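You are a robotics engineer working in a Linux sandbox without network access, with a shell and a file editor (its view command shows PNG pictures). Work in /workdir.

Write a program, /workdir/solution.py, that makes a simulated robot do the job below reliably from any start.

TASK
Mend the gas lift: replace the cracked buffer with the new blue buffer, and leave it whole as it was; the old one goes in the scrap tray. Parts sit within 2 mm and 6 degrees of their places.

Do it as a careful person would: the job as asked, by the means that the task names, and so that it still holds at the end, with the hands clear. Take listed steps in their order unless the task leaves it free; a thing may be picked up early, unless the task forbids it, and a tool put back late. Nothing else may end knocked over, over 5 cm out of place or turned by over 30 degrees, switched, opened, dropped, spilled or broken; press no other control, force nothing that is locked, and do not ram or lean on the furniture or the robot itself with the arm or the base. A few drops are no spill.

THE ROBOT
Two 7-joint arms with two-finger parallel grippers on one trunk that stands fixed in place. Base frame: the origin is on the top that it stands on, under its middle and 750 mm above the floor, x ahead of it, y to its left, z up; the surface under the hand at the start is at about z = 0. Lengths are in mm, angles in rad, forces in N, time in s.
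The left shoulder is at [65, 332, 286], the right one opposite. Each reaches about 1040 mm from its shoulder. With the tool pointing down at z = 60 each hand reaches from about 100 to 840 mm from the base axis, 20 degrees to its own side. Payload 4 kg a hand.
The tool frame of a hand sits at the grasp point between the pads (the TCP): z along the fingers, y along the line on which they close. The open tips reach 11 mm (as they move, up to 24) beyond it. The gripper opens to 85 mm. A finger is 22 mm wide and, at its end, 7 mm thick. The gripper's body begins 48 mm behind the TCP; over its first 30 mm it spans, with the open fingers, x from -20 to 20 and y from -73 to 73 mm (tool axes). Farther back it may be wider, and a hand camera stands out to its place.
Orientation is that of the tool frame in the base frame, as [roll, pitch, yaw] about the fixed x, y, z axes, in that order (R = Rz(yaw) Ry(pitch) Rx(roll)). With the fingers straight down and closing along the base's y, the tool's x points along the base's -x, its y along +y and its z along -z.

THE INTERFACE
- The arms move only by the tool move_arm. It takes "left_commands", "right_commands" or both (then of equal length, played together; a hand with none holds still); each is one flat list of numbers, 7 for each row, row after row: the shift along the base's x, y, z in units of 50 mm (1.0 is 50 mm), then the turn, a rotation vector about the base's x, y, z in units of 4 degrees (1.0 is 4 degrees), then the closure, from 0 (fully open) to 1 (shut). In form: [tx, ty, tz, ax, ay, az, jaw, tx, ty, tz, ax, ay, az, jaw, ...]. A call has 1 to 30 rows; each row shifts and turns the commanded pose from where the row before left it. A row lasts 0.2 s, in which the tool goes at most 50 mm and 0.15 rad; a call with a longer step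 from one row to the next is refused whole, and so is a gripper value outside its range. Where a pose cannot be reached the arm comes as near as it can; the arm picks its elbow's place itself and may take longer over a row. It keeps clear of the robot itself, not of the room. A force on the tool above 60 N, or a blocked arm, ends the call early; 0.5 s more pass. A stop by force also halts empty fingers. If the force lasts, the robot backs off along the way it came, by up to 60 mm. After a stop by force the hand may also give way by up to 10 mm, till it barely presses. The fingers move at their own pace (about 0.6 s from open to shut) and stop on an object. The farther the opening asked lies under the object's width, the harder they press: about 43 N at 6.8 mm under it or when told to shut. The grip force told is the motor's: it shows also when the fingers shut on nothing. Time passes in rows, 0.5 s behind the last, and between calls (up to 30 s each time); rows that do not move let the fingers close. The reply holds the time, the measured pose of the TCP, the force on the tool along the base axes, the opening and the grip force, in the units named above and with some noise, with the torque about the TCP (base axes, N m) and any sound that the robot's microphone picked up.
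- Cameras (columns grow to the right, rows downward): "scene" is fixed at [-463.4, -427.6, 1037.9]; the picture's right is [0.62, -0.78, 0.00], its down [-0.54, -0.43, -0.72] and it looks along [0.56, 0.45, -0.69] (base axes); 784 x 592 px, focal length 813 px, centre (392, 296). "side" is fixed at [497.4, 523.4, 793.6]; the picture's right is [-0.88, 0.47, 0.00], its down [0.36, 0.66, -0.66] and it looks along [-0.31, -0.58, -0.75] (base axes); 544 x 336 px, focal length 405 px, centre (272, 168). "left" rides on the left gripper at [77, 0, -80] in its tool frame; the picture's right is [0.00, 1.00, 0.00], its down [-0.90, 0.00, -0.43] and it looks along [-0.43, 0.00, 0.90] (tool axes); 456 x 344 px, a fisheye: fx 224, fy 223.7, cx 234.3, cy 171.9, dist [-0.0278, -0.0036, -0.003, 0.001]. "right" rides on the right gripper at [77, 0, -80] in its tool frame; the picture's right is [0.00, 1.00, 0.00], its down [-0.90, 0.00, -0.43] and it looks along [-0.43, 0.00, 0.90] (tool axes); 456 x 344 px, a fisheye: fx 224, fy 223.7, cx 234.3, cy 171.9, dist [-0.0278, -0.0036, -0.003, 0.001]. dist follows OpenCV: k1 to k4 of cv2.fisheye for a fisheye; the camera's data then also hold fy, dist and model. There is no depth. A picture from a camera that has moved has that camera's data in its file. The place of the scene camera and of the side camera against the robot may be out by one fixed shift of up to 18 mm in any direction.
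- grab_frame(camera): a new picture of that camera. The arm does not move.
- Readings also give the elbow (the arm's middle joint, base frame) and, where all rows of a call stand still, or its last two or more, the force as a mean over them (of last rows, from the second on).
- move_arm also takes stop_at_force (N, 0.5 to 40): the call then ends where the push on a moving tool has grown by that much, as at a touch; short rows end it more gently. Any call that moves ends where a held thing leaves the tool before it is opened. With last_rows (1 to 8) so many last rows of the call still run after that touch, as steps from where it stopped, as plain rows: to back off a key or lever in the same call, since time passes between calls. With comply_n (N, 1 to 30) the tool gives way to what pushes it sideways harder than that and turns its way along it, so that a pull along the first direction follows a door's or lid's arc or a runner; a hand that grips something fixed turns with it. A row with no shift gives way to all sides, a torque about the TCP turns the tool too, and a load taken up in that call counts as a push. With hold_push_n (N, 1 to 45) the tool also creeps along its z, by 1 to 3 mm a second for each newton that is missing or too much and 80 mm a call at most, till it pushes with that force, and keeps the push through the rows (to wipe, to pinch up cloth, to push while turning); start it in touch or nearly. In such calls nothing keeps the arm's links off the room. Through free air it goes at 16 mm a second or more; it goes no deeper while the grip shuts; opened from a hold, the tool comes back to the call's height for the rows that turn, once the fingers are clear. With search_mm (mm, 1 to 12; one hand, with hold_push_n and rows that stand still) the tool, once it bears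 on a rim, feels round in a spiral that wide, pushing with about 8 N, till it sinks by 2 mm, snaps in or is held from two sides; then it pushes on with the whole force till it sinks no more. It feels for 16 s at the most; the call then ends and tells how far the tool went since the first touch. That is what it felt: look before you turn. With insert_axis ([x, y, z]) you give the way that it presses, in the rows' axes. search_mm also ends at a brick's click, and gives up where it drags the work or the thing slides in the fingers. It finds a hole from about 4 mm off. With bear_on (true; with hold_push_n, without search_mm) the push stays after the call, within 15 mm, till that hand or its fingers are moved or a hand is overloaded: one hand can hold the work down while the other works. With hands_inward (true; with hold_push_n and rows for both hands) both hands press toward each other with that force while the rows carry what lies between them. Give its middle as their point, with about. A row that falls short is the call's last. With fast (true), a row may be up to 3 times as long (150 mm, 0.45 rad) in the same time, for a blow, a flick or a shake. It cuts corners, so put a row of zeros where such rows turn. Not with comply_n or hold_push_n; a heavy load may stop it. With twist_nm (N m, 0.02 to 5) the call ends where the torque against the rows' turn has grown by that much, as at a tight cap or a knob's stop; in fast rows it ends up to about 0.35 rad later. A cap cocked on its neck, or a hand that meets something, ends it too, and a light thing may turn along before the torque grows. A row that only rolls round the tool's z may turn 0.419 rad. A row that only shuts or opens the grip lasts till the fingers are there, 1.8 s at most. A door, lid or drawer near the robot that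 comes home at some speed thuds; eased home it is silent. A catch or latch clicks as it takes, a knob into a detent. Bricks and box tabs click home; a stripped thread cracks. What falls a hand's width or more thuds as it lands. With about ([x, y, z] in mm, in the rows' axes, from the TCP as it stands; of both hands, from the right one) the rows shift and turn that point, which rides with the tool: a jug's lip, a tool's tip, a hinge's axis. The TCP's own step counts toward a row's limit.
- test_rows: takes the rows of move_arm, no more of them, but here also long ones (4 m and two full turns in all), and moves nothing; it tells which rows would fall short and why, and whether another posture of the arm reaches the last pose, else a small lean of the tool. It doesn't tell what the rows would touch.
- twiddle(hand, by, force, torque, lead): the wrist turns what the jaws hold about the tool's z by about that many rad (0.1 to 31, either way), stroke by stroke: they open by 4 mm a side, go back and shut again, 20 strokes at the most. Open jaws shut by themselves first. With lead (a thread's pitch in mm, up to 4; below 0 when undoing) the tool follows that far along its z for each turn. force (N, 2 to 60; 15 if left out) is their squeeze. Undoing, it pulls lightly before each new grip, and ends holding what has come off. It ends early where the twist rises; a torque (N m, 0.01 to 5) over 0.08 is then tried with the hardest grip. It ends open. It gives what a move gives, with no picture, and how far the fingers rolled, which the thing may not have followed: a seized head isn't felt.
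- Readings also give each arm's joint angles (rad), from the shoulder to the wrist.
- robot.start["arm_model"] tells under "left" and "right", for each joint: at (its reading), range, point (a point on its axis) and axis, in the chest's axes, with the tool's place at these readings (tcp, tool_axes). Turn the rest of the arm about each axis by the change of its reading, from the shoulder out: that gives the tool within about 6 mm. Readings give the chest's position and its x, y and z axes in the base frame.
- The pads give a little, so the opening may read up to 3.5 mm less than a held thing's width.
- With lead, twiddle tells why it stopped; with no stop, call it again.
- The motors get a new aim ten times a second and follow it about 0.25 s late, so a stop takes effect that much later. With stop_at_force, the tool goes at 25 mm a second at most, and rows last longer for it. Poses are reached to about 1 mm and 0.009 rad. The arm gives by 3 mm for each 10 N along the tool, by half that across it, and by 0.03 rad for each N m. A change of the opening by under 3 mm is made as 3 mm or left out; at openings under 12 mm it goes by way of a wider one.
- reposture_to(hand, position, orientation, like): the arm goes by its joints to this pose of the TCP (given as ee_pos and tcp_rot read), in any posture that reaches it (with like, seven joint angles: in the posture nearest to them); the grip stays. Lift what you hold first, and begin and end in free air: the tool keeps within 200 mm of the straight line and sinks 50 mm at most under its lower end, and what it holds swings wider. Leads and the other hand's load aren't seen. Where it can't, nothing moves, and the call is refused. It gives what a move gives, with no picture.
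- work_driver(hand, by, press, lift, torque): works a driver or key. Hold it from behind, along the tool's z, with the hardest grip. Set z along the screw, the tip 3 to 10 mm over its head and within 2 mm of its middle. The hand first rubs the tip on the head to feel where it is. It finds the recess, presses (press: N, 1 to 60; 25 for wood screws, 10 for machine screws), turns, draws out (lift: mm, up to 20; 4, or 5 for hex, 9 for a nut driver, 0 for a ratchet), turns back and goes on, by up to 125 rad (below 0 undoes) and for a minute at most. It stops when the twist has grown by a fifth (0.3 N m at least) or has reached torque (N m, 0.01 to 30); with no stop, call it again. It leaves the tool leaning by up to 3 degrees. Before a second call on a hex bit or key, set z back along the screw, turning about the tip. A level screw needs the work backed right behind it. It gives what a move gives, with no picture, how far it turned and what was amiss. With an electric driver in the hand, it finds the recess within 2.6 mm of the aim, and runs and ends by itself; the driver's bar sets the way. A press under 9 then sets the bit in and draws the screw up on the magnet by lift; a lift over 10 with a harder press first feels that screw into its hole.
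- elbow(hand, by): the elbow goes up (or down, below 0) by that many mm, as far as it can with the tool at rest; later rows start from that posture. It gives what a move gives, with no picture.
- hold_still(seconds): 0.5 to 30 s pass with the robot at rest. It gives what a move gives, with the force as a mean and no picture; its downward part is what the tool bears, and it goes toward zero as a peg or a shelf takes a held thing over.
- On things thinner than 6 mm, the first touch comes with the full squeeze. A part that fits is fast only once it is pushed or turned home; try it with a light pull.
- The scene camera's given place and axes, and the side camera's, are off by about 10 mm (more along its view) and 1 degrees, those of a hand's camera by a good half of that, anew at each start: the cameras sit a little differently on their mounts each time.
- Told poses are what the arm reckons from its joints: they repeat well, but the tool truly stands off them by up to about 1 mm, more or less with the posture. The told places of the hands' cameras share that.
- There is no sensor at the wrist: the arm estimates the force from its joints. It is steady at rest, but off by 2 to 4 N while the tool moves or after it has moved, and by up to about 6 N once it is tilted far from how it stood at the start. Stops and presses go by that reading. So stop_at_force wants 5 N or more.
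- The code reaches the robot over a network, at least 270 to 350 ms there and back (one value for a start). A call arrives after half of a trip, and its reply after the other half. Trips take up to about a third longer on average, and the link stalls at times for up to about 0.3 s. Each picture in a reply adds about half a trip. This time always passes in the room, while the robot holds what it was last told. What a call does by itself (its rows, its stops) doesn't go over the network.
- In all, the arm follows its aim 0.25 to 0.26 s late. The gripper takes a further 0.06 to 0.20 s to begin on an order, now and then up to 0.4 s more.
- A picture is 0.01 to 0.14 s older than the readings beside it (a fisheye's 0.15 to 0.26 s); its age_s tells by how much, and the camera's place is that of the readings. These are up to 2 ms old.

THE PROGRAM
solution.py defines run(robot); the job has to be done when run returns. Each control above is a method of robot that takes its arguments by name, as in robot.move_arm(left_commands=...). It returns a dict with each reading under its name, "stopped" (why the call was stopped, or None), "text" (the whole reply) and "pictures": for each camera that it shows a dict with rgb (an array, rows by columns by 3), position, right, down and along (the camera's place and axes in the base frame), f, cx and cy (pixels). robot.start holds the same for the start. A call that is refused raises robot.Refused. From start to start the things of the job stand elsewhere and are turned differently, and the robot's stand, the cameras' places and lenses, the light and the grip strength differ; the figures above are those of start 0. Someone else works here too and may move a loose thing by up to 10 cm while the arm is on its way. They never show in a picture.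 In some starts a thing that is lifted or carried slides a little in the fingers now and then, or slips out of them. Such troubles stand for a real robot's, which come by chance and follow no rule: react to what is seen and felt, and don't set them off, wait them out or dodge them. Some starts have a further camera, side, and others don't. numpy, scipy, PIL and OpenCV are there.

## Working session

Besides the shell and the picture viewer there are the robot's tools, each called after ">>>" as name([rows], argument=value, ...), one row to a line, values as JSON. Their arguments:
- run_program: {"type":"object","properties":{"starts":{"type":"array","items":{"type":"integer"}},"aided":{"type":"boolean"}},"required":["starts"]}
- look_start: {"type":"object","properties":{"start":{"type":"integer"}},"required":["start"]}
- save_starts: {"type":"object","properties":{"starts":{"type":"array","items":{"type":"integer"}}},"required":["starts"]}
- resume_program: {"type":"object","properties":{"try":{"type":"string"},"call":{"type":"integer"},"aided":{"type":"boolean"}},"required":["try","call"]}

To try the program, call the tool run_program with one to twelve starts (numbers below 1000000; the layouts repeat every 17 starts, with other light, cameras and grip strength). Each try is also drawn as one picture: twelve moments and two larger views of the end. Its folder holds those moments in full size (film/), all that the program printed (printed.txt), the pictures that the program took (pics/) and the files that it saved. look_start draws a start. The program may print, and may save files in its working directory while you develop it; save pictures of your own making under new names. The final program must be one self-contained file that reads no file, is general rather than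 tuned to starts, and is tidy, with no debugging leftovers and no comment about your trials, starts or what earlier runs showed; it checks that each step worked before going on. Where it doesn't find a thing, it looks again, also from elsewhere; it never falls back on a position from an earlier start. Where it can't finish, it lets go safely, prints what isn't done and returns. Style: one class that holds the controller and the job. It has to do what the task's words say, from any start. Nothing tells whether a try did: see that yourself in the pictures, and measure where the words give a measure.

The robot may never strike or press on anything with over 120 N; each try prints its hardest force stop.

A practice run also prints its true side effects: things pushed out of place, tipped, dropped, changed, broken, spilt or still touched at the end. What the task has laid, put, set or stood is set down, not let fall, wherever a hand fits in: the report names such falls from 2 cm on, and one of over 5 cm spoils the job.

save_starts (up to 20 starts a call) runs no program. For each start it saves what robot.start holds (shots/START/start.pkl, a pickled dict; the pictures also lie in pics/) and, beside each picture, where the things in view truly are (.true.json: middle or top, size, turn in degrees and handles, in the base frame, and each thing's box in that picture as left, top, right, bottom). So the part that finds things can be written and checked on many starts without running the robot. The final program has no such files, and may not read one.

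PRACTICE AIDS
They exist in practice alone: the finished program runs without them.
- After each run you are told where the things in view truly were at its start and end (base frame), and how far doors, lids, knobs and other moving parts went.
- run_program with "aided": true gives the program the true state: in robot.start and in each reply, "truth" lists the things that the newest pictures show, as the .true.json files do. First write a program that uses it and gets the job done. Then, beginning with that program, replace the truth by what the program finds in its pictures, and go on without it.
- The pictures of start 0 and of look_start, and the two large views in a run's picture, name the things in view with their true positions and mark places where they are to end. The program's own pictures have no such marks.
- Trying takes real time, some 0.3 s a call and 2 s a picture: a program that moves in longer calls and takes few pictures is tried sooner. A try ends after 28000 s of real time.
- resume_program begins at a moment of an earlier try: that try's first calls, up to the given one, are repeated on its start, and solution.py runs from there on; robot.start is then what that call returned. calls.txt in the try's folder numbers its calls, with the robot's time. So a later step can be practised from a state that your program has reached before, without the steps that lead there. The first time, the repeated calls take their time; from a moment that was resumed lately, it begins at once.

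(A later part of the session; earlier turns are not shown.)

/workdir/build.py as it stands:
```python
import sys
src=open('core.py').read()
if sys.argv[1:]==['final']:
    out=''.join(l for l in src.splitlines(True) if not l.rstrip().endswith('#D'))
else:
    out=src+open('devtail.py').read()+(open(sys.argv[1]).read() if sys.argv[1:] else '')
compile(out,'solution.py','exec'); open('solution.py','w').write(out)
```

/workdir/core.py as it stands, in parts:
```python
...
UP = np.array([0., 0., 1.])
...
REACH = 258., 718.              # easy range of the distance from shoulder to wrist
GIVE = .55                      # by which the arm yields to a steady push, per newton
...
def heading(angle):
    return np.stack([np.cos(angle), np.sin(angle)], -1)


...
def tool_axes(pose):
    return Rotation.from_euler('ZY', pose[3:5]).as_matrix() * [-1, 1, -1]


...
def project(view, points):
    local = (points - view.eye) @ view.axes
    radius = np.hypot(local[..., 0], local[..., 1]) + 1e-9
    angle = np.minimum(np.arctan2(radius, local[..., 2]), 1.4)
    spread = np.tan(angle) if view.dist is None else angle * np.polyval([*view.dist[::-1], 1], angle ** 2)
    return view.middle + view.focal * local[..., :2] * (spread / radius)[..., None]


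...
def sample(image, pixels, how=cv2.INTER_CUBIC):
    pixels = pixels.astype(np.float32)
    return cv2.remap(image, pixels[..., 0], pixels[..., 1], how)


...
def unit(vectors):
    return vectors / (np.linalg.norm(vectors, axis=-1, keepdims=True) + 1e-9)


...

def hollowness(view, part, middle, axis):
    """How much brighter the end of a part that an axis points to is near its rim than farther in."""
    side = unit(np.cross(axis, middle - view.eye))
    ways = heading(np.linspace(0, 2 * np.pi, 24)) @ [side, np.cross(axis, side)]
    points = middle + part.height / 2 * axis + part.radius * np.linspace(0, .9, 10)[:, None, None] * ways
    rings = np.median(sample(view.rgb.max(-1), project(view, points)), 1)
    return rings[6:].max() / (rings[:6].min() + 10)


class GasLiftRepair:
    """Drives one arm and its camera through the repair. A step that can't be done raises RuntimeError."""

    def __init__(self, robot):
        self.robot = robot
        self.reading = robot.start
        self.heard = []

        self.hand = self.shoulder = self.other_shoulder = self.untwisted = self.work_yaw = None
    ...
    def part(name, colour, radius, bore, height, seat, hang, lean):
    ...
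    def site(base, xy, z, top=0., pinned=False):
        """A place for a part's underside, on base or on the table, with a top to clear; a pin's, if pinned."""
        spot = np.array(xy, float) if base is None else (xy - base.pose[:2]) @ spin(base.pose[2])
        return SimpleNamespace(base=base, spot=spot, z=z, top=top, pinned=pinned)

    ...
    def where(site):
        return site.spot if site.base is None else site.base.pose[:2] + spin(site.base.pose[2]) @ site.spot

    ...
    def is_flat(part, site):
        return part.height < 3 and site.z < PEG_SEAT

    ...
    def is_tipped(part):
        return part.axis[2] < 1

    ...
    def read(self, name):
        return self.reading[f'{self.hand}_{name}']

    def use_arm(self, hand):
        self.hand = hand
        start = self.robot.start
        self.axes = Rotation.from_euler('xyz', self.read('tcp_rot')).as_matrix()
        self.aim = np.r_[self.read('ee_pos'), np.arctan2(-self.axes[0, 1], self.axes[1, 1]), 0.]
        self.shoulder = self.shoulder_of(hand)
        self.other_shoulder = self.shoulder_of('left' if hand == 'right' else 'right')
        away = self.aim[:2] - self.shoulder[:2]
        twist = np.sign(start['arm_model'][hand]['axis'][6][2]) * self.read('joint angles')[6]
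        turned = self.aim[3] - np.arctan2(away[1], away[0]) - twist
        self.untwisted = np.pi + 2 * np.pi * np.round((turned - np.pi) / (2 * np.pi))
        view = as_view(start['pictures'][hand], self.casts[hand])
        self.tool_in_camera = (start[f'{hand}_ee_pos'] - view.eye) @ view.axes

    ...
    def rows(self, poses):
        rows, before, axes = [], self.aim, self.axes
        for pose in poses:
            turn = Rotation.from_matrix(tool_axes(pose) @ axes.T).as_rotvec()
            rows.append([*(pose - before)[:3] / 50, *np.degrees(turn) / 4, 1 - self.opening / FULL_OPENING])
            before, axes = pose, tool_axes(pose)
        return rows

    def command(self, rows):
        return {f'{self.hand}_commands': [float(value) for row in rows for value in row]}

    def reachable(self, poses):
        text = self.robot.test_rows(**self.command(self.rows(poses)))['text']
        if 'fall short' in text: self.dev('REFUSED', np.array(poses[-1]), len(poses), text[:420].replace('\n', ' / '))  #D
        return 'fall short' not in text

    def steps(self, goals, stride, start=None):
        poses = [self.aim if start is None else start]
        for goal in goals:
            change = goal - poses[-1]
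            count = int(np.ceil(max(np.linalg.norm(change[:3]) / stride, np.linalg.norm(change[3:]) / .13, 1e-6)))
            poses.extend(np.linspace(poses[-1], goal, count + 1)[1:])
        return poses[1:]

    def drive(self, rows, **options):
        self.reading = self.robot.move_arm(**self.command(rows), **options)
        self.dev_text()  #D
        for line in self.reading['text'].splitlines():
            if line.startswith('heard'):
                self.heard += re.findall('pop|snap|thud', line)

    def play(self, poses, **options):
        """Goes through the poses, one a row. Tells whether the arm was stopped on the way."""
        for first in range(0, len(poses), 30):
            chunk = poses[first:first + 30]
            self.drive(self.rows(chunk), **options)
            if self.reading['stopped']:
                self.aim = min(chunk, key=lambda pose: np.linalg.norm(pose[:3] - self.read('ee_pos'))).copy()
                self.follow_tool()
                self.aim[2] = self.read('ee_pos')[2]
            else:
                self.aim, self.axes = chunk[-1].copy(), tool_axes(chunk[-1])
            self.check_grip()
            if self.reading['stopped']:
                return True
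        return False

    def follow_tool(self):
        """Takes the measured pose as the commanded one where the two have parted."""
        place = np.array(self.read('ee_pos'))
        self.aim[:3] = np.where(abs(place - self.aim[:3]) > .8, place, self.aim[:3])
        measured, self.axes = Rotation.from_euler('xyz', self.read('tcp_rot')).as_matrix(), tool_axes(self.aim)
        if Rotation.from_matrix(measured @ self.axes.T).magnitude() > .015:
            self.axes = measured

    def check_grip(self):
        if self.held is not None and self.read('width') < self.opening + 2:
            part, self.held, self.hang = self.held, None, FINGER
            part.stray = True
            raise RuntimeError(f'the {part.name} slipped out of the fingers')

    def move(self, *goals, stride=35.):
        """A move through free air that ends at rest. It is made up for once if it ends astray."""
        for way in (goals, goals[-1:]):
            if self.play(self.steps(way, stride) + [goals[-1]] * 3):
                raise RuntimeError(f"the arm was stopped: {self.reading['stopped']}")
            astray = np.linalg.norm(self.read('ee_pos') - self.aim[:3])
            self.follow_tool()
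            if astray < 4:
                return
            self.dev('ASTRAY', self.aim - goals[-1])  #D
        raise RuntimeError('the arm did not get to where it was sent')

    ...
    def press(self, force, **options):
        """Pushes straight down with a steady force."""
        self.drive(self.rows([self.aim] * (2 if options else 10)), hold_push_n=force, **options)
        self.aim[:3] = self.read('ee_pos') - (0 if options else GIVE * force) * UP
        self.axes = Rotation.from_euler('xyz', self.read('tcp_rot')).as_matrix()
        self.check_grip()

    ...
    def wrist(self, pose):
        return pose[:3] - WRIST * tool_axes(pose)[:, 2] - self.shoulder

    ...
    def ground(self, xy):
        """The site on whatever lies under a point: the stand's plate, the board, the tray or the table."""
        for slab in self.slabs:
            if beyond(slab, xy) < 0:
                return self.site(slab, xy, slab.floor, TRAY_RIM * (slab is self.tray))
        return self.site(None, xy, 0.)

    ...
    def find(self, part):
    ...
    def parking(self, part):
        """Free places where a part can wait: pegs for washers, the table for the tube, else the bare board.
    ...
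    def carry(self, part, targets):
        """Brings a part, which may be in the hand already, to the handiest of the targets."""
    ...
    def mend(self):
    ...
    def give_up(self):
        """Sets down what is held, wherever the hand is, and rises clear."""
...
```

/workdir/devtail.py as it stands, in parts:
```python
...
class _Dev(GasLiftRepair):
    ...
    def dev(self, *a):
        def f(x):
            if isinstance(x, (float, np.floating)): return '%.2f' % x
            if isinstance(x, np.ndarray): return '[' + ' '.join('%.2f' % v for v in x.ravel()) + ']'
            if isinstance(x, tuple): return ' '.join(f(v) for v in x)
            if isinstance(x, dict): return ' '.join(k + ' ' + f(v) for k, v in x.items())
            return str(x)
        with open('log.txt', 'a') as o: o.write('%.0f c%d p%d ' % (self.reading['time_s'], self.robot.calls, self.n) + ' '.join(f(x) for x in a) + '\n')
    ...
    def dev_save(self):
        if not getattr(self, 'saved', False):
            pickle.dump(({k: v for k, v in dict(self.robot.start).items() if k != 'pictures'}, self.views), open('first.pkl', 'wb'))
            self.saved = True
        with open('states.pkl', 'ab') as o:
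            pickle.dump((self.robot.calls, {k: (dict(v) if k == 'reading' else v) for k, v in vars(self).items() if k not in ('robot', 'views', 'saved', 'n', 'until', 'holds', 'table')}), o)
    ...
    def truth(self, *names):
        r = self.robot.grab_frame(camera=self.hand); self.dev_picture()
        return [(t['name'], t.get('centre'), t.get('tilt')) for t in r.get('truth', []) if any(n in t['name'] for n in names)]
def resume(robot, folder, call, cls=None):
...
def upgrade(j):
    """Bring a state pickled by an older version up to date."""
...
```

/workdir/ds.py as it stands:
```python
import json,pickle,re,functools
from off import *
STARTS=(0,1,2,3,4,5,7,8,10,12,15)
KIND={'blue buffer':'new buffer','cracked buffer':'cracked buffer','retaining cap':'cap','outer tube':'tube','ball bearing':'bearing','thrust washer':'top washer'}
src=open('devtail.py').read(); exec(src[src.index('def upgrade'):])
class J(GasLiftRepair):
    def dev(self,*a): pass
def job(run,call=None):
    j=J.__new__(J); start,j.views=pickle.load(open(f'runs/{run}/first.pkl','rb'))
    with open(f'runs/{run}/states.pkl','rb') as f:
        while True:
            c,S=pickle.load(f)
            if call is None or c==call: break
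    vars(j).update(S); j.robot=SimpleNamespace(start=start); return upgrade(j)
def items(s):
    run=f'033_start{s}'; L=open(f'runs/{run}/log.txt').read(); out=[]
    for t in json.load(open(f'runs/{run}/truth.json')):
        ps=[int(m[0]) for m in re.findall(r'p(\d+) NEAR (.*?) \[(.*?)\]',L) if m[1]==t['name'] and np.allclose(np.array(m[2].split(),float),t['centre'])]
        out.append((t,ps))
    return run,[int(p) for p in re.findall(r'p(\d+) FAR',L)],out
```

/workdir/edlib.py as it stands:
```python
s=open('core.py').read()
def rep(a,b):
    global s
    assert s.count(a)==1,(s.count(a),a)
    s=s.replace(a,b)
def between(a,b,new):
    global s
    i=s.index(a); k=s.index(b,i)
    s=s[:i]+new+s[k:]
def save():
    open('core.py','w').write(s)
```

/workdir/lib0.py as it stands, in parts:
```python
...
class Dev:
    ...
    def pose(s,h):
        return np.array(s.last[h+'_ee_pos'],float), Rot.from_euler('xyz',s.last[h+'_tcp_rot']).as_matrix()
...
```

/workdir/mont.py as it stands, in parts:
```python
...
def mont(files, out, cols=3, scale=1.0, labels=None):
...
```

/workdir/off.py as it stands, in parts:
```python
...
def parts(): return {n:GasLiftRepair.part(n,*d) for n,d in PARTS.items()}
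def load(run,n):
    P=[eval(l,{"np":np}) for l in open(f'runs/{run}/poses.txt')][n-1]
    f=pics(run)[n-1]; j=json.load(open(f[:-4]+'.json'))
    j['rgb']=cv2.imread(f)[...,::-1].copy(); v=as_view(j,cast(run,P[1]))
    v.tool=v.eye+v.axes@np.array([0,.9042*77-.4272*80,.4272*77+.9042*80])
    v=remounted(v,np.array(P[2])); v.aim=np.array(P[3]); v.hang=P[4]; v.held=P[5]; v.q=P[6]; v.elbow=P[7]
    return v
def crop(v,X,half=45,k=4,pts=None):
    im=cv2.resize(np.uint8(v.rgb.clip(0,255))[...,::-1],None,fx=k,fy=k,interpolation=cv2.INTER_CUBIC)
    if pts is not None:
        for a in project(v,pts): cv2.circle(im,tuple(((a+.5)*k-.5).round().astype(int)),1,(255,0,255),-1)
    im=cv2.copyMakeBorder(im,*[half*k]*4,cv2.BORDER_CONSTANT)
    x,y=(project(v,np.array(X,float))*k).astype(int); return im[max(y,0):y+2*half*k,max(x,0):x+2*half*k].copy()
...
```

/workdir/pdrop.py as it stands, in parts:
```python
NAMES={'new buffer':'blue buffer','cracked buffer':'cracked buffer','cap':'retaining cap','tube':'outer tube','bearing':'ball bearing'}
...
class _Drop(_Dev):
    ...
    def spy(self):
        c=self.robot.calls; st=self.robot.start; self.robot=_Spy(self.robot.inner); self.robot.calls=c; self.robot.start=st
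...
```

>>> run_program(starts=[0,3,12], aided=true)

```text
start 0: the program crashed; ended at 103 s after 61 calls; force stops 0; side effects: gl cap is still touched; picture: runs/037_start0/film.png
truly, at the start (base frame, mm): gas lift stand middle [309.0, 57.0, 105.0], turned -92.0 degrees; blue buffer middle [189.0, -187.0, 18.0], turned 158.0 degrees; outer tube middle [309.0, 57.0, 130.0], turned -92.0 degrees; thrust washer middle [309.0, 57.0, 197.0], turned -92.0 degrees; retaining cap middle [309.0, 57.0, 206.0], turned -92.0 degrees; scrap top [188.0, 229.0, 4.0], turned -104.0 degrees; gas lift leaflet middle [530.0, -26.0, 133.0], turned -100.0 degrees; peg board middle [253.0, -142.0, 13.0], turned -89.0 degrees
truly, at the end (base frame, mm): gas lift stand middle [309.0, 57.0, 105.0], turned -92.0 degrees; blue buffer middle [189.0, -187.0, 18.0], turned 158.0 degrees; outer tube middle [309.0, 57.0, 130.0], turned -92.0 degrees; thrust washer middle [309.0, 57.0, 197.0], turned -92.0 degrees; retaining cap middle [325.0, -192.0, 53.0], turned -93.0 degrees; scrap top [188.0, 229.0, 4.0], turned -104.0 degrees; peg board middle [253.0, -142.0, 13.0], turned -89.0 degrees; gas lift leaflet middle [530.0, -26.0, 133.0], turned -100.0 degrees; stool cover middle [171.0, -532.0, 22.0], its own corners [[64.0, -498.0, 1.0], [159.0, -609.0, 7.0], [186.0, -558.0, 60.0], [263.0, -398.0, 1.0]], 25% lying open; orange work t-shirt middle [133.0, 642.0, 44.0], its own corners (two of the hem, then the upper outer ends) [[141.0, 548.0, 3.0], [115.0, 652.0, 2.0], [261.0, 561.0, 12.0], [73.0, 573.0, 1.0]], the middle of its top edge [165.0, 752.0, 5.0], 12% lying open; scrap tray middle [188.0, 229.0, 15.0], turned -104.0 degrees
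Traceback (most recent call last):
  File "solution.py", line 1422, in run
    j.put(part,target,end); j.dev('LAID',part.name); part.leads=[]; part.axis=UP
    ~~~~~^^^^^^^^^^^^^^^^^
  File "solution.py", line 1141, in put
    self.travel(pose + self.lift_at(part, site) * RISE, self.is_tipped(part))
    ~~~~~~~~~~~^^^^^^^^^^^^^^^^^^^^^^^^^^^^^^^^^^^^^^^^^^^^^^^^^^^^^^^^^^^^^^
  File "solution.py", line 1406, in travel
    super().travel(goal,gently)
    ~~~~~~~~~~~~~~^^^^^^^^^^^^^
  File "solution.py", line 572, in travel
    raise RuntimeError('a place is out of reach')
RuntimeError: a place is out of reach

start 3: the program crashed; ended at 373 s after 193 calls; force stops 0; side effects: gl buffer is still touched; picture: runs/037_start3/film.png
truly, at the start (base frame, mm): gas lift stand middle [244.0, -93.0, 105.0], turned -74.0 degrees; blue buffer middle [225.0, -359.0, 18.0], turned 62.0 degrees; outer tube middle [244.0, -93.0, 130.0], turned -74.0 degrees; thrust washer middle [244.0, -93.0, 197.0], turned -74.0 degrees; retaining cap middle [244.0, -93.0, 206.0], turned -74.0 degrees; scrap top [256.0, 92.0, 4.0], turned -94.0 degrees; scrap tray middle [256.0, 92.0, 15.0], turned -94.0 degrees
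truly, at the end (base frame, mm): gas lift stand middle [244.0, -93.0, 105.0], turned -74.0 degrees; blue buffer middle [252.0, -261.0, 235.0], turned 28.0 degrees; outer tube middle [244.0, -93.0, 130.0], turned -74.0 degrees; thrust washer middle [244.0, -93.0, 197.0], turned -74.0 degrees; retaining cap middle [404.0, 8.0, 7.0], turned 125.0 degrees; scrap top [256.0, 92.0, 4.0], turned -94.0 degrees; peg board middle [295.0, -290.0, 13.0], turned -90.0 degrees; gas lift leaflet middle [588.0, -176.0, 133.0], turned -97.0 degrees; scrap tray middle [256.0, 92.0, 15.0], turned -94.0 degrees
Traceback (most recent call last):
  File "solution.py", line 1422, in run
    j.put(part,target,end); j.dev('LAID',part.name); part.leads=[]; part.axis=UP
    ~~~~~^^^^^^^^^^^^^^^^^
  File "solution.py", line 1141, in put
    self.travel(pose + self.lift_at(part, site) * RISE, self.is_tipped(part))
    ~~~~~~~~~~~^^^^^^^^^^^^^^^^^^^^^^^^^^^^^^^^^^^^^^^^^^^^^^^^^^^^^^^^^^^^^^
  File "solution.py", line 1406, in travel
    super().travel(goal,gently)
    ~~~~~~~~~~~~~~^^^^^^^^^^^^^
  File "solution.py", line 575, in travel
    self.move(*way[:-1])
    ~~~~~~~~~^^^^^^^^^^^
  File "solution.py", line 515, in move
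    if self.play(self.steps(way, stride) + [goals[-1]] * 3):
       ~~~~~~~~~^^^^^^^^^^^^^^^^^^^^^^^^^^^^^^^^^^^^^^^^^^^
  File "solution.py", line 486, in play
    self.drive(self.rows(chunk), **options)
    ~~~~~~~~~~^^^^^^^^^^^^^^^^^^^^^^^^^^^^^
  File "solution.py", line 476, in drive
    self.reading = self.robot.move_arm(**self.command(rows), **options)
                   ~~~~~~~~~~~~~~~~~~~^^^^^^^^^^^^^^^^^^^^^^^^^^^^^^^^^
  File "solution.py", line 1384, in call
    self.calls+=1; r=getattr(self.inner,name)(**kw)
                     ~~~~~~~~~~~~~~~~~~~~~~~~^^^^^^
Refused: row 1 steps farther than a row can; nothing moved

start 12: the program crashed; ended at 432 s after 228 calls; force stops 0; side effects: gl cap is still touched; picture: runs/037_start12/film.png
truly, at the start (base frame, mm): gas lift stand middle [297.0, -301.0, 105.0], turned -40.0 degrees; blue buffer middle [493.0, -527.0, 18.0], turned 5.0 degrees; outer tube middle [297.0, -301.0, 130.0], turned -40.0 degrees; thrust washer middle [297.0, -301.0, 197.0], turned -40.0 degrees; retaining cap middle [297.0, -301.0, 206.0], turned -40.0 degrees; scrap top [160.0, -211.0, 4.0], turned -47.0 degrees; gas lift leaflet middle [649.0, -149.0, 133.0], turned -43.0 degrees
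truly, at the end (base frame, mm): gas lift stand middle [297.0, -301.0, 105.0], turned -40.0 degrees; blue buffer middle [514.0, -662.0, 9.0], turned -41.0 degrees; outer tube middle [297.0, -301.0, 130.0], turned -40.0 degrees; thrust washer middle [297.0, -301.0, 197.0], turned -40.0 degrees; retaining cap middle [378.0, -621.0, 44.0], turned 31.0 degrees; scrap top [160.0, -211.0, 4.0], turned -47.0 degrees; peg board middle [460.0, -438.0, 13.0], turned -33.0 degrees; stool cover middle [709.0, -750.0, 22.0], its own corners [[610.0, -801.0, 1.0], [755.0, -813.0, 7.0], [739.0, -758.0, 60.0], [679.0, -590.0, 1.0]], 25% lying open
Trying again because the cap was not gripped.
Traceback (most recent call last):
  File "solution.py", line 1422, in run
    j.put(part,target,end); j.dev('LAID',part.name); part.leads=[]; part.axis=UP
    ~~~~~^^^^^^^^^^^^^^^^^
  File "solution.py", line 1141, in put
    self.travel(pose + self.lift_at(part, site) * RISE, self.is_tipped(part))
    ~~~~~~~~~~~^^^^^^^^^^^^^^^^^^^^^^^^^^^^^^^^^^^^^^^^^^^^^^^^^^^^^^^^^^^^^^
  File "solution.py", line 1406, in travel
    super().travel(goal,gently)
    ~~~~~~~~~~~~~~^^^^^^^^^^^^^
  File "solution.py", line 572, in travel
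    raise RuntimeError('a place is out of reach')
RuntimeError: a place is out of reach
```

```bash
cd /workdir; for s in 0 3 12; do echo == $s; grep -v "track\|peg \[\|sites\|lifted" runs/037_start$s/log.txt | awk '$1>84' | cut -c1-330; done
```

```text
== 0
85 c51 p11 sight cap 9.00 [0.75 -0.35] 0.59 0.99
85 c52 p11 plan cap 3.81 [319.30 -186.98 37.90 -0.72 -0.45] [162.29 19.07 28.90 -0.30 -0.45]
89 c55 p12 sight cap 9.00 [-0.35 0.35] 0.47 0.96
97 c58 p12 grip cap 19.60 38.90 [0.2, -1.8, 0.4] [-0.01 0.13 0.40] [0.00 -0.19]
103 c61 p12 REFUSED [148.48 23.37 57.85 -3.44 1.00] 8 right hand would fall short: row 7, 8 (row 7: the arm would meet the robot's body; short by 39.0 mm and 0.454 rad; another posture of the arm reaches the last pose)
== 3
88 c55 p12 sight cap 9.00 [-0.75 1.10] 0.49 0.94
96 c58 p12 grip cap 19.60 27.50 [0.8, 0.7, 0.3] [0.58 -0.84 0.10] [0.00 0.28]
118 c66 p13 touch [2.55]
120 c67 p13 touch [2.65]
125 c69 p13 LAID cap
125 c69 p13 STEP cap
141 c81 p16 shape cap 0.51 0.59 [404.29 10.06 10.00] [0.93 0.38 0.00]
160 c90 p18 hollow [1.12 0.97]
160 c90 p18 EXAM cap [397.27 8.74] -> [404.29 10.06 10.00] [-0.93 -0.38 -0.00] TRUE [([405.0, 10.0, 10.0], 90)]
160 c90 p18 STEP cap
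160 c91 p18 plan cap 5.23 [396.97 7.08 28.40 0.39 -0.45] [413.27 18.27 23.09 0.84 0.80]
178 c98 p19 grip cap 19.20 24.70 [1.2, 0.2, 0.5] [0.23 -0.68 0.10] [0.00 0.28]
199 c106 p20 touch [1.61]
201 c107 p20 touch [1.61]
206 c109 p20 STEP cap
217 c117 p22 shape cap 0.68 0.56 [405.94 10.10 7.00] [0.00 0.00 1.00]
217 c117 p22 hollow 2.62
217 c117 p22 EXAM cap [403.26 7.14] -> [405.94 10.10 7.00] [-0.00 -0.00 -1.00] TRUE []
217 c117 p22 STEP cap
217 c118 p22 plan cap 17.51 [416.67 14.88 26.61 0.42 0.80] [388.67 10.23 29.03 -0.21 -0.45]
233 c124 p23 grip cap 20.00 25.10 [-0.3, 1.1, 3.0] [0.33 -0.58 -0.11] [0.00 0.28]
255 c132 p24 touch [-0.23]
259 c134 p24 STEP cap
267 c142 p26 shape cap 0.48 0.57 [396.72 9.85 10.00] [0.97 -0.24 0.00]
283 c150 p28 hollow [1.07 1.13]
283 c150 p28 EXAM cap [403.26 7.14] -> [396.72 9.85 10.00] [0.97 -0.24 0.00] TRUE [([397.0, 10.0, 10.0], 90)]
283 c150 p28 STEP cap
283 c151 p28 plan cap 6.96 [404.39 7.96 28.40 2.90 -0.45] [416.93 13.23 23.09 0.42 0.80]
300 c157 p29 grip cap 19.20 28.60 [1.3, -0.6, 0.6] [0.41 0.74 0.00] [0.00 0.28]
324 c166 p30 touch [1.61]
326 c167 p30 touch [1.61]
331 c169 p30 STEP cap
342 c177 p32 shape cap 0.68 0.57 [403.70 8.12 7.00] [0.00 -0.00 1.00]
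342 c177 p32 hollow 0.94
342 c177 p32 EXAM cap [403.26 7.14] -> [403.70 8.12 7.00] [0.00 0.00 1.00] TRUE [([404.0, 8.0, 7.0], 0)]
344 c178 p32 RECOVERED cap 7
344 c179 p32 REFUSED [115.43 -132.87 30.40 0.00 -0.45] 19 left hand would fall short: row 13, 14, 15, 16, 17, 18, 19 (row 13: joint 4 at its end (1 is at the shoulder); short by 22.0 mm and 0.349 rad; another posture of the arm reaches the last pose)
344 c180 p32 plan new buffer 5.38 [231.12 -355.81 39.40 3.56 -0.45] [375.43 107.13 30.40 0.00 -0.45]
355 c184 p33 sight new buffer 9.00 [0.20 0.20] 0.65 1.00
363 c187 p33 grip new buffer 20.00 20.30 [0.6, 2.6, 1.3] [0.40 0.05 -0.30] [0.00 0.28]
370 c191 p33 TEXT left hand out of reach, approached as far as the arm can: row 6 (row 6: joint 4 at its end (1 is at the shoulder); short by 7.0 mm and 0.0 rad)
373 c192 p33 ASTRAY [-134.47 -377.98 -7.40 0.00 0.00]
== 12
88 c55 p12 sight cap 9.00 [-0.55 -0.55] 0.47 0.94
96 c58 p12 grip cap 19.90 28.50 [-0.1, 0.4, -1.7] [0.38 0.19 0.10] [0.00 -0.03]
121 c66 p13 touch [2.35]
123 c67 p13 touch [2.35]
128 c69 p13 LAID cap
128 c69 p13 STEP cap
145 c81 p16 shape cap 0.45 0.59 [375.70 -620.45 10.00] [-0.02 -1.00 0.00]
158 c89 p18 hollow [0.97 1.07]
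158 c89 p18 EXAM cap [373.82 -619.13] -> [375.70 -620.45 10.00] [-0.02 -1.00 0.00] TRUE [([376.0, -620.0, 10.0], 90)]
158 c89 p18 STEP cap
158 c90 p18 plan cap 5.33 [375.54 -629.53 28.02 1.55 -0.60] [374.22 -607.11 24.10 1.74 0.65]
181 c98 p19 grip cap 12.90 0.00 [-0.7, -0.3, 0.4] [-0.14 1.23 0.28] [0.00 -0.03]
181 c98 p19 MISHAP the cap was not gripped 12.90 [375.40 -628.97 28.02 1.55 -0.60]
181 c99 p20 STEP cap
189 c103 p21 STEP cap
200 c111 p23 shape cap 0.00 0.00 [381.13 -627.84 7.00] [-0.00 -0.00 1.00]
200 c111 p23 EXAM cap [375.70 -620.45] -> None TRUE [([453.0, -601.0, 10.0], 90)]
218 c123 p26 shape cap 0.49 0.62 [454.40 -600.27 10.00] [-0.82 -0.57 0.00]
234 c132 p28 hollow [0.95 1.43]
234 c132 p28 EXAM cap [450.72 -597.53] -> [454.40 -600.27 10.00] [-0.82 -0.57 0.00] TRUE [([453.0, -601.0, 10.0], 90)]
234 c132 p28 STEP cap
234 c133 p28 plan cap 5.15 [446.92 -605.42 28.02 0.60 -0.60] [380.13 -607.36 24.10 1.32 0.65]
258 c141 p29 grip cap 19.30 26.70 [-0.2, -1.9, 0.2] [0.78 0.02 0.68] [0.00 -0.03]
279 c149 p30 touch [1.70]
281 c150 p30 touch [1.70]
286 c152 p30 STEP cap
295 c160 p32 shape cap 0.68 0.55 [377.50 -620.96 7.00] [0.00 0.00 1.00]
295 c160 p32 hollow 0.95
295 c160 p32 EXAM cap [376.59 -621.15] -> [377.50 -620.96 7.00] [0.00 0.00 1.00] TRUE [([377.0, -621.0, 7.0], 0)]
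298 c161 p32 RECOVERED cap 8
298 c162 p32 plan new buffer 3.60 [487.87 -534.43 39.40 0.90 -0.45] [251.73 -507.28 30.40 0.90 -0.45]
303 c165 p33 sight new buffer 9.00 [-0.75 0.00] 0.59 0.98
310 c168 p33 grip new buffer 19.30 22.70 [-0.5, -0.2, 0.4] [-0.14 -0.07 0.00] [0.00 -0.03]
330 c176 p34 touch [0.15]
335 c178 p34 LAID new buffer
335 c178 p34 STEP new buffer
352 c190 p37 shape new buffer 0.49 0.83 [257.98 -499.20 11.00] [-0.63 -0.77 0.00]
352 c190 p37 EXAM new buffer [256.22 -498.03] -> [257.98 -499.20 11.00] [-0.63 -0.77 0.00] TRUE [([257.0, -500.0, 11.0], 90)]
352 c190 p37 STEP new buffer
352 c191 p37 plan new buffer 5.14 [264.95 -490.69 27.76 0.89 0.65] [504.18 -661.93 27.73 0.06 -0.60]
372 c198 p38 grip new buffer 19.30 22.40 [-0.2, -0.1, 0.1] [1.05 0.19 0.64] [0.00 -0.03]
392 c206 p39 touch [1.37]
394 c207 p39 touch [1.57]
399 c209 p39 STEP new buffer
410 c217 p41 shape new buffer 0.79 0.53 [514.06 -661.51 9.00] [0.00 0.00 1.00]
410 c217 p41 EXAM new buffer [516.59 -661.15] -> [514.06 -661.51 9.00] [0.00 0.00 1.00] TRUE [([514.0, -662.0, 9.0], 0)]
412 c218 p41 RECOVERED new buffer 3
412 c219 p41 plan cap 3.60 [373.47 -626.04 28.00 0.90 -0.45] [252.56 -506.23 28.00 0.90 -0.45]
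417 c222 p42 sight cap 0.00 [-1.30 -0.95] 0.45 0.99
425 c225 p42 grip cap 19.60 30.60 [-1.5, -0.1, 0.8] [1.23 -0.11 0.30] [0.00 -0.03]
431 c228 p42 REFUSED [269.05 -485.43 57.74 0.90 1.00] 8 right hand would fall short: row 8 (row 8: joint 1, 7 at its end (1 is at the shoulder); short by 42.0 mm and 0.017 rad; another posture of the arm reaches the last pose)
```

```bash
cd /workdir
cat > t19.py <<'E'
from ds import *
ims=[];lab=[]
P=parts(); cap=P['cap']
for run,ps,mid,ax in (('037_start3',(17,18),[404.29,10.06,10],[.93,.38,0]),('037_start3',(27,28),[396.72,9.85,10],[.97,-.24,0]),('037_start12',(17,18),[375.7,-620.45,10],[-.02,-1,0]),('037_start12',(27,28),[454.4,-600.27,10],[-.82,-.57,0])):
    for p,sg in zip(ps,(1,-1)):
        v=load(run,p); a=sg*np.array(ax); mid=np.array(mid)
        side=unit(np.cross(a,mid-v.eye)); ways=heading(np.linspace(0,2*np.pi,12))@[side,np.cross(a,side)]
        ims.append(crop(v,mid,20,8,mid+7*a+10*ways)); lab.append('%s %d %.2f el%.0f'%(run[-2:],p,hollowness(v,cap,mid,a),np.degrees(np.arccos(unit(v.eye-mid)@a))))
for run,ps,mid in (('037_start3',(21,22),[405.94,10.1,7]),('037_start3',(31,32),[403.7,8.12,7])):
    for p in ps: v=load(run,p); ims.append(crop(v,mid,20,8)); lab.append('%d'%p)
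mont(ims,'v/a.png',4,.9,lab)
E
python3 t19.py
```

```text
(no output)
```

View /workdir/v/a.png

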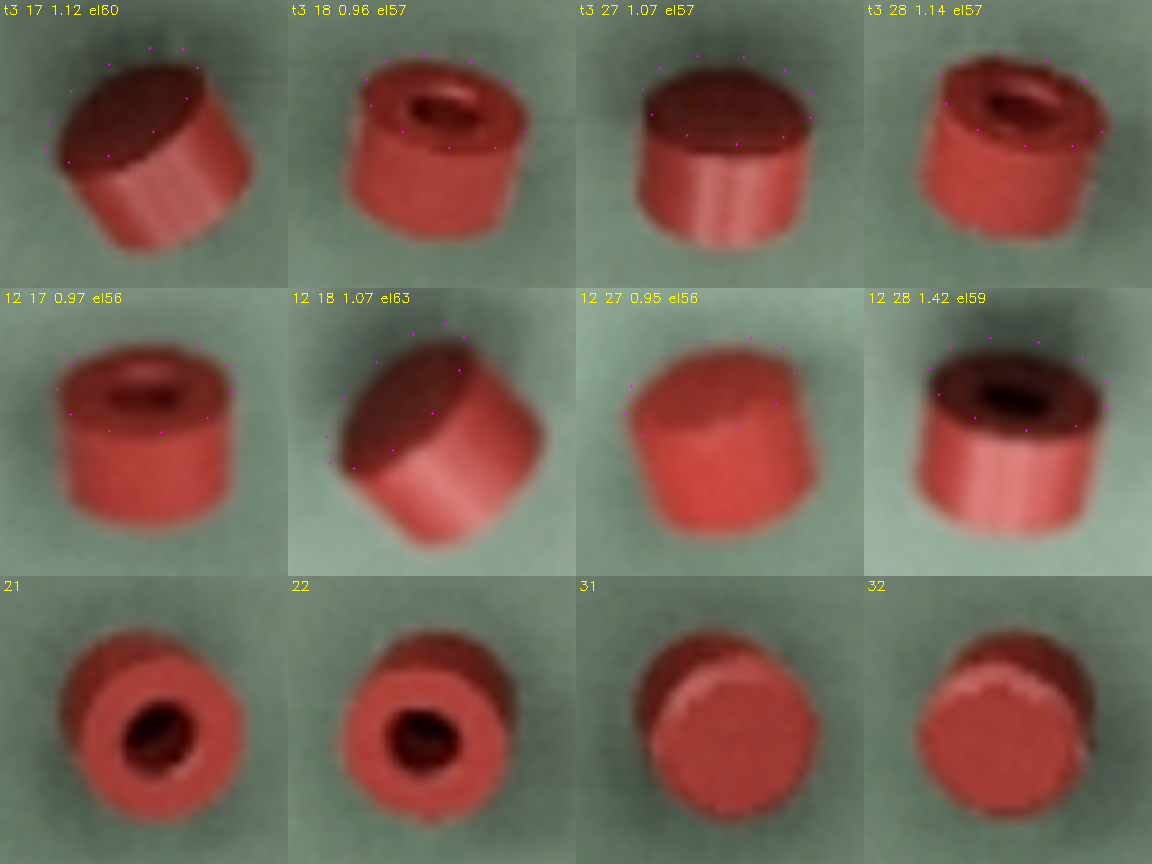

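```bash
cd /workdir && cat > ed5.py <<'E'
from edlib import *
between("def hollowness(","class GasLiftRepair",'''def hollowness(view, part, middle, axis):
    """The contrast within the end of a part that an axis points to: near 1 for a closed end."""
    side = unit(np.cross(axis, middle - view.eye))
    ways = heading(np.linspace(0, 2 * np.pi, 24)) @ [side, np.cross(axis, side)]
    radii = np.linspace(1, part.radius - 3.5, 10)[:, None, None]
    shades = sample(view.rgb.max(-1), project(view, middle + part.height / 2 * axis + radii * ways))
    darkest, usual = np.percentile(shades, (8, 60))
    return (usual + 10) / (darkest + 10)


''')
between("    def reachable(","    def steps(",'''    def reachable(self, poses):
        lengths = [np.linalg.norm(self.wrist(pose)) for pose in (self.aim, *self.steps(poses, 35))]
        if min(lengths) < min(REACH[0] - 13, lengths[0] - 1):
            return False
        text = self.robot.test_rows(**self.command(self.rows(poses)))['text']
        if 'fall short' in text: self.dev('REFUSED', np.array(poses[-1]), len(poses), text[:420].replace('\\n', ' / '))  #D
        return 'fall short' not in text

''')
between("    def play(","    def check_grip(",'''    def play(self, poses, **options):
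        """Goes through the poses, one a row. Tells whether the arm stopped on the way."""
        for first in range(0, len(poses), 30):
            chunk = poses[first:first + 30]
            self.drive(self.rows(chunk), **options)
            stopped = self.reading['stopped'] or 'out of reach' in self.reading['text']
            if stopped:
                self.aim = min(chunk, key=self.distance_to).copy()
                self.follow_tool()
                self.aim[2] = self.read('ee_pos')[2]
            else:
                self.aim, self.axes = chunk[-1].copy(), tool_axes(chunk[-1])
            self.check_grip()
            if stopped:
                return True
        return False

    def measured_axes(self):
        return Rotation.from_euler('xyz', self.read('tcp_rot')).as_matrix()

    def distance_to(self, pose):
        return np.linalg.norm(pose[:3] - self.read('ee_pos')) + 100 * np.linalg.norm(tool_axes(pose) - self.measured_axes())

    def follow_tool(self):
        """Takes the measured pose as the commanded one where the two have parted."""
        place, measured = np.array(self.read('ee_pos')), self.measured_axes()
        self.aim[:3] = np.where(abs(place - self.aim[:3]) > .8, place, self.aim[:3])
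        parted = Rotation.from_matrix(measured @ tool_axes(self.aim).T)
        self.axes = measured if parted.magnitude() > .015 else tool_axes(self.aim)
        if parted.magnitude() > .04:
            self.aim[3:] += parted.as_rotvec() @ np.c_[UP, measured[:, 1]]

''')
rep('''raise RuntimeError(f"the arm was stopped: {self.reading['stopped']}")''','''raise RuntimeError(f"the arm stopped: {self.reading['stopped'] or 'out of reach'}")''')
rep('''        self.aim[:3] = self.read('ee_pos') - (0 if options else GIVE * force) * UP
        self.axes = Rotation.from_euler('xyz', self.read('tcp_rot')).as_matrix()
''','''        self.aim[:3] = self.read('ee_pos') - (0 if options else GIVE * force) * UP
        self.axes = self.measured_axes()
''')
rep("        self.axes = Rotation.from_euler('xyz', self.read('tcp_rot')).as_matrix()\n        self.aim = np.r_","        self.axes = self.measured_axes()\n        self.aim = np.r_")
rep("np.linalg.norm(change[3:]) / .13","np.linalg.norm(change[3:]) / .11")
save()
E
python3 ed5.py; python3 t19.py; sed -i 's/lab.append(.%s %d %.2f el.*/print(run,p,hollowness(v,cap,mid,a))/; s/; lab.append(.%d.%p)/; print(p,hollowness(v,cap,np.array(mid),UP))/; /^mont/d' t19.py; python3 t19.py
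cat pdrop.py > p10.py; cat >> p10.py <<'E'
import json,glob
def run(robot):
    P=robot.start['pictures']; best=None
    for s,call in {0:230,1:184,2:225,3:232,4:232,5:223,7:213,8:204,10:231,12:238,15:230}.items():
        k=resume(robot,f'033_start{s}',call,_Drop)
        d=np.linalg.norm(np.array(k.read('ee_pos'))+tool_axes(k.aim)@[77,0,-80]-P[k.hand]['position']) if k.hand in P else 999
        if best is None or d<best[0]: best=d,k,s
    d,j,s=best; j.spy(); j.dev('START',s,d)
    T=[t for t in json.load(open(f'/workdir/runs/033_start{s}/truth.json'))]
    for p in j.parts:
        if p.site is None:
            t=next((t for t in T if t['name']==NAMES.get(p.name,'thrust washer') and t['centre'][2]>-5),None)
            p.leads=[j.ground(np.array(t['centre'][:2]))] if t else []
            if t: T.remove(t); p.site=p.leads[0]
    j.until=lambda: False
    for p in (j.tube,j.cap,j.old_buffer,j.new_buffer,j.parts[4],j.parts[1],j.parts[3],j.parts[5]):
        if not p.leads: continue
        p.site=None; p.leads=[]
        def step():
            j.dev_save()
            if j.held: return p,lambda: j.carry(p,j.parking(p))
            if p.site is None: return p,lambda: j.find(p)
            if p.stray or j.is_tipped(p) or j.is_flat(p,p.site): return p,lambda: j.carry(p,j.parking(p))
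        j.__class__.next_step=lambda self: step()
        p.effort=15
        try: j.mend(); j.dev('RECOVERED',p.name,p.effort-15)
        except RuntimeError as e: j.dev('FAILED',e); j.give_up(); p.site=p.site or j.site(None,(900,900),0)
E
python3 build.py p10.py
```

```text
037_start3 17 1.184013902084226
037_start3 18 1.3717662161351705
037_start3 27 1.1922316018304935
037_start3 28 1.4220503819294548
037_start12 17 1.284817876590949
037_start12 18 1.127230686356782
037_start12 27 1.1213001932199071
037_start12 28 1.8248080605638615
21 2.971868308344427
22 3.021333539148047
31 1.0138895519610374
32 1.0129620358830338
```

>>> resume_program(try="033_start12", call=238, aided=true)

```text
start 12: the program ran to its end; ended at 1323 s after 520 calls; force stops 0; side effects: none; picture: runs/038_start12/film.png
truly, at the start (base frame, mm): gas lift stand middle [297.0, -301.0, 105.0], turned -40.0 degrees; blue buffer middle [493.0, -527.0, 18.0], turned 5.0 degrees; outer tube middle [297.0, -301.0, 130.0], turned -40.0 degrees; thrust washer middle [297.0, -301.0, 197.0], turned -40.0 degrees; retaining cap middle [297.0, -301.0, 206.0], turned -40.0 degrees; scrap top [160.0, -211.0, 4.0], turned -47.0 degrees; gas lift leaflet middle [649.0, -149.0, 133.0], turned -43.0 degrees
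truly, at the end (base frame, mm): gas lift stand middle [297.0, -301.0, 105.0], turned -40.0 degrees; blue buffer middle [508.0, -434.0, 18.0], turned -85.0 degrees; thrust washer middle [496.0, -389.0, 19.0], turned -109.0 degrees; ball bearing middle [388.0, -461.0, 12.0], turned -54.0 degrees; thrust washer middle [325.0, -447.0, 1.0], turned 1.0 degrees; outer tube middle [376.0, -622.0, 66.0], turned 103.0 degrees; thrust washer middle [411.0, -409.0, 19.0], turned -35.0 degrees; retaining cap middle [555.0, -428.0, 16.0], turned -112.0 degrees; cracked buffer middle [161.0, -207.0, 13.0], turned -98.0 degrees; scrap top [160.0, -211.0, 4.0], turned -47.0 degrees; peg board middle [463.0, -439.0, 13.0], turned -34.0 degrees; scrap tray middle [160.0, -211.0, 15.0], turned -47.0 degrees; gas lift leaflet middle [649.0, -149.0, 133.0], turned -43.0 degrees
Trying again because the tube was not gripped.
Trying again because something is in the way of the cap.
Trying again because the top washer slipped out of the fingers.
Trying again because the top washer slipped out of the fingers.
Trying again because the upper washer slipped out of the fingers.
```

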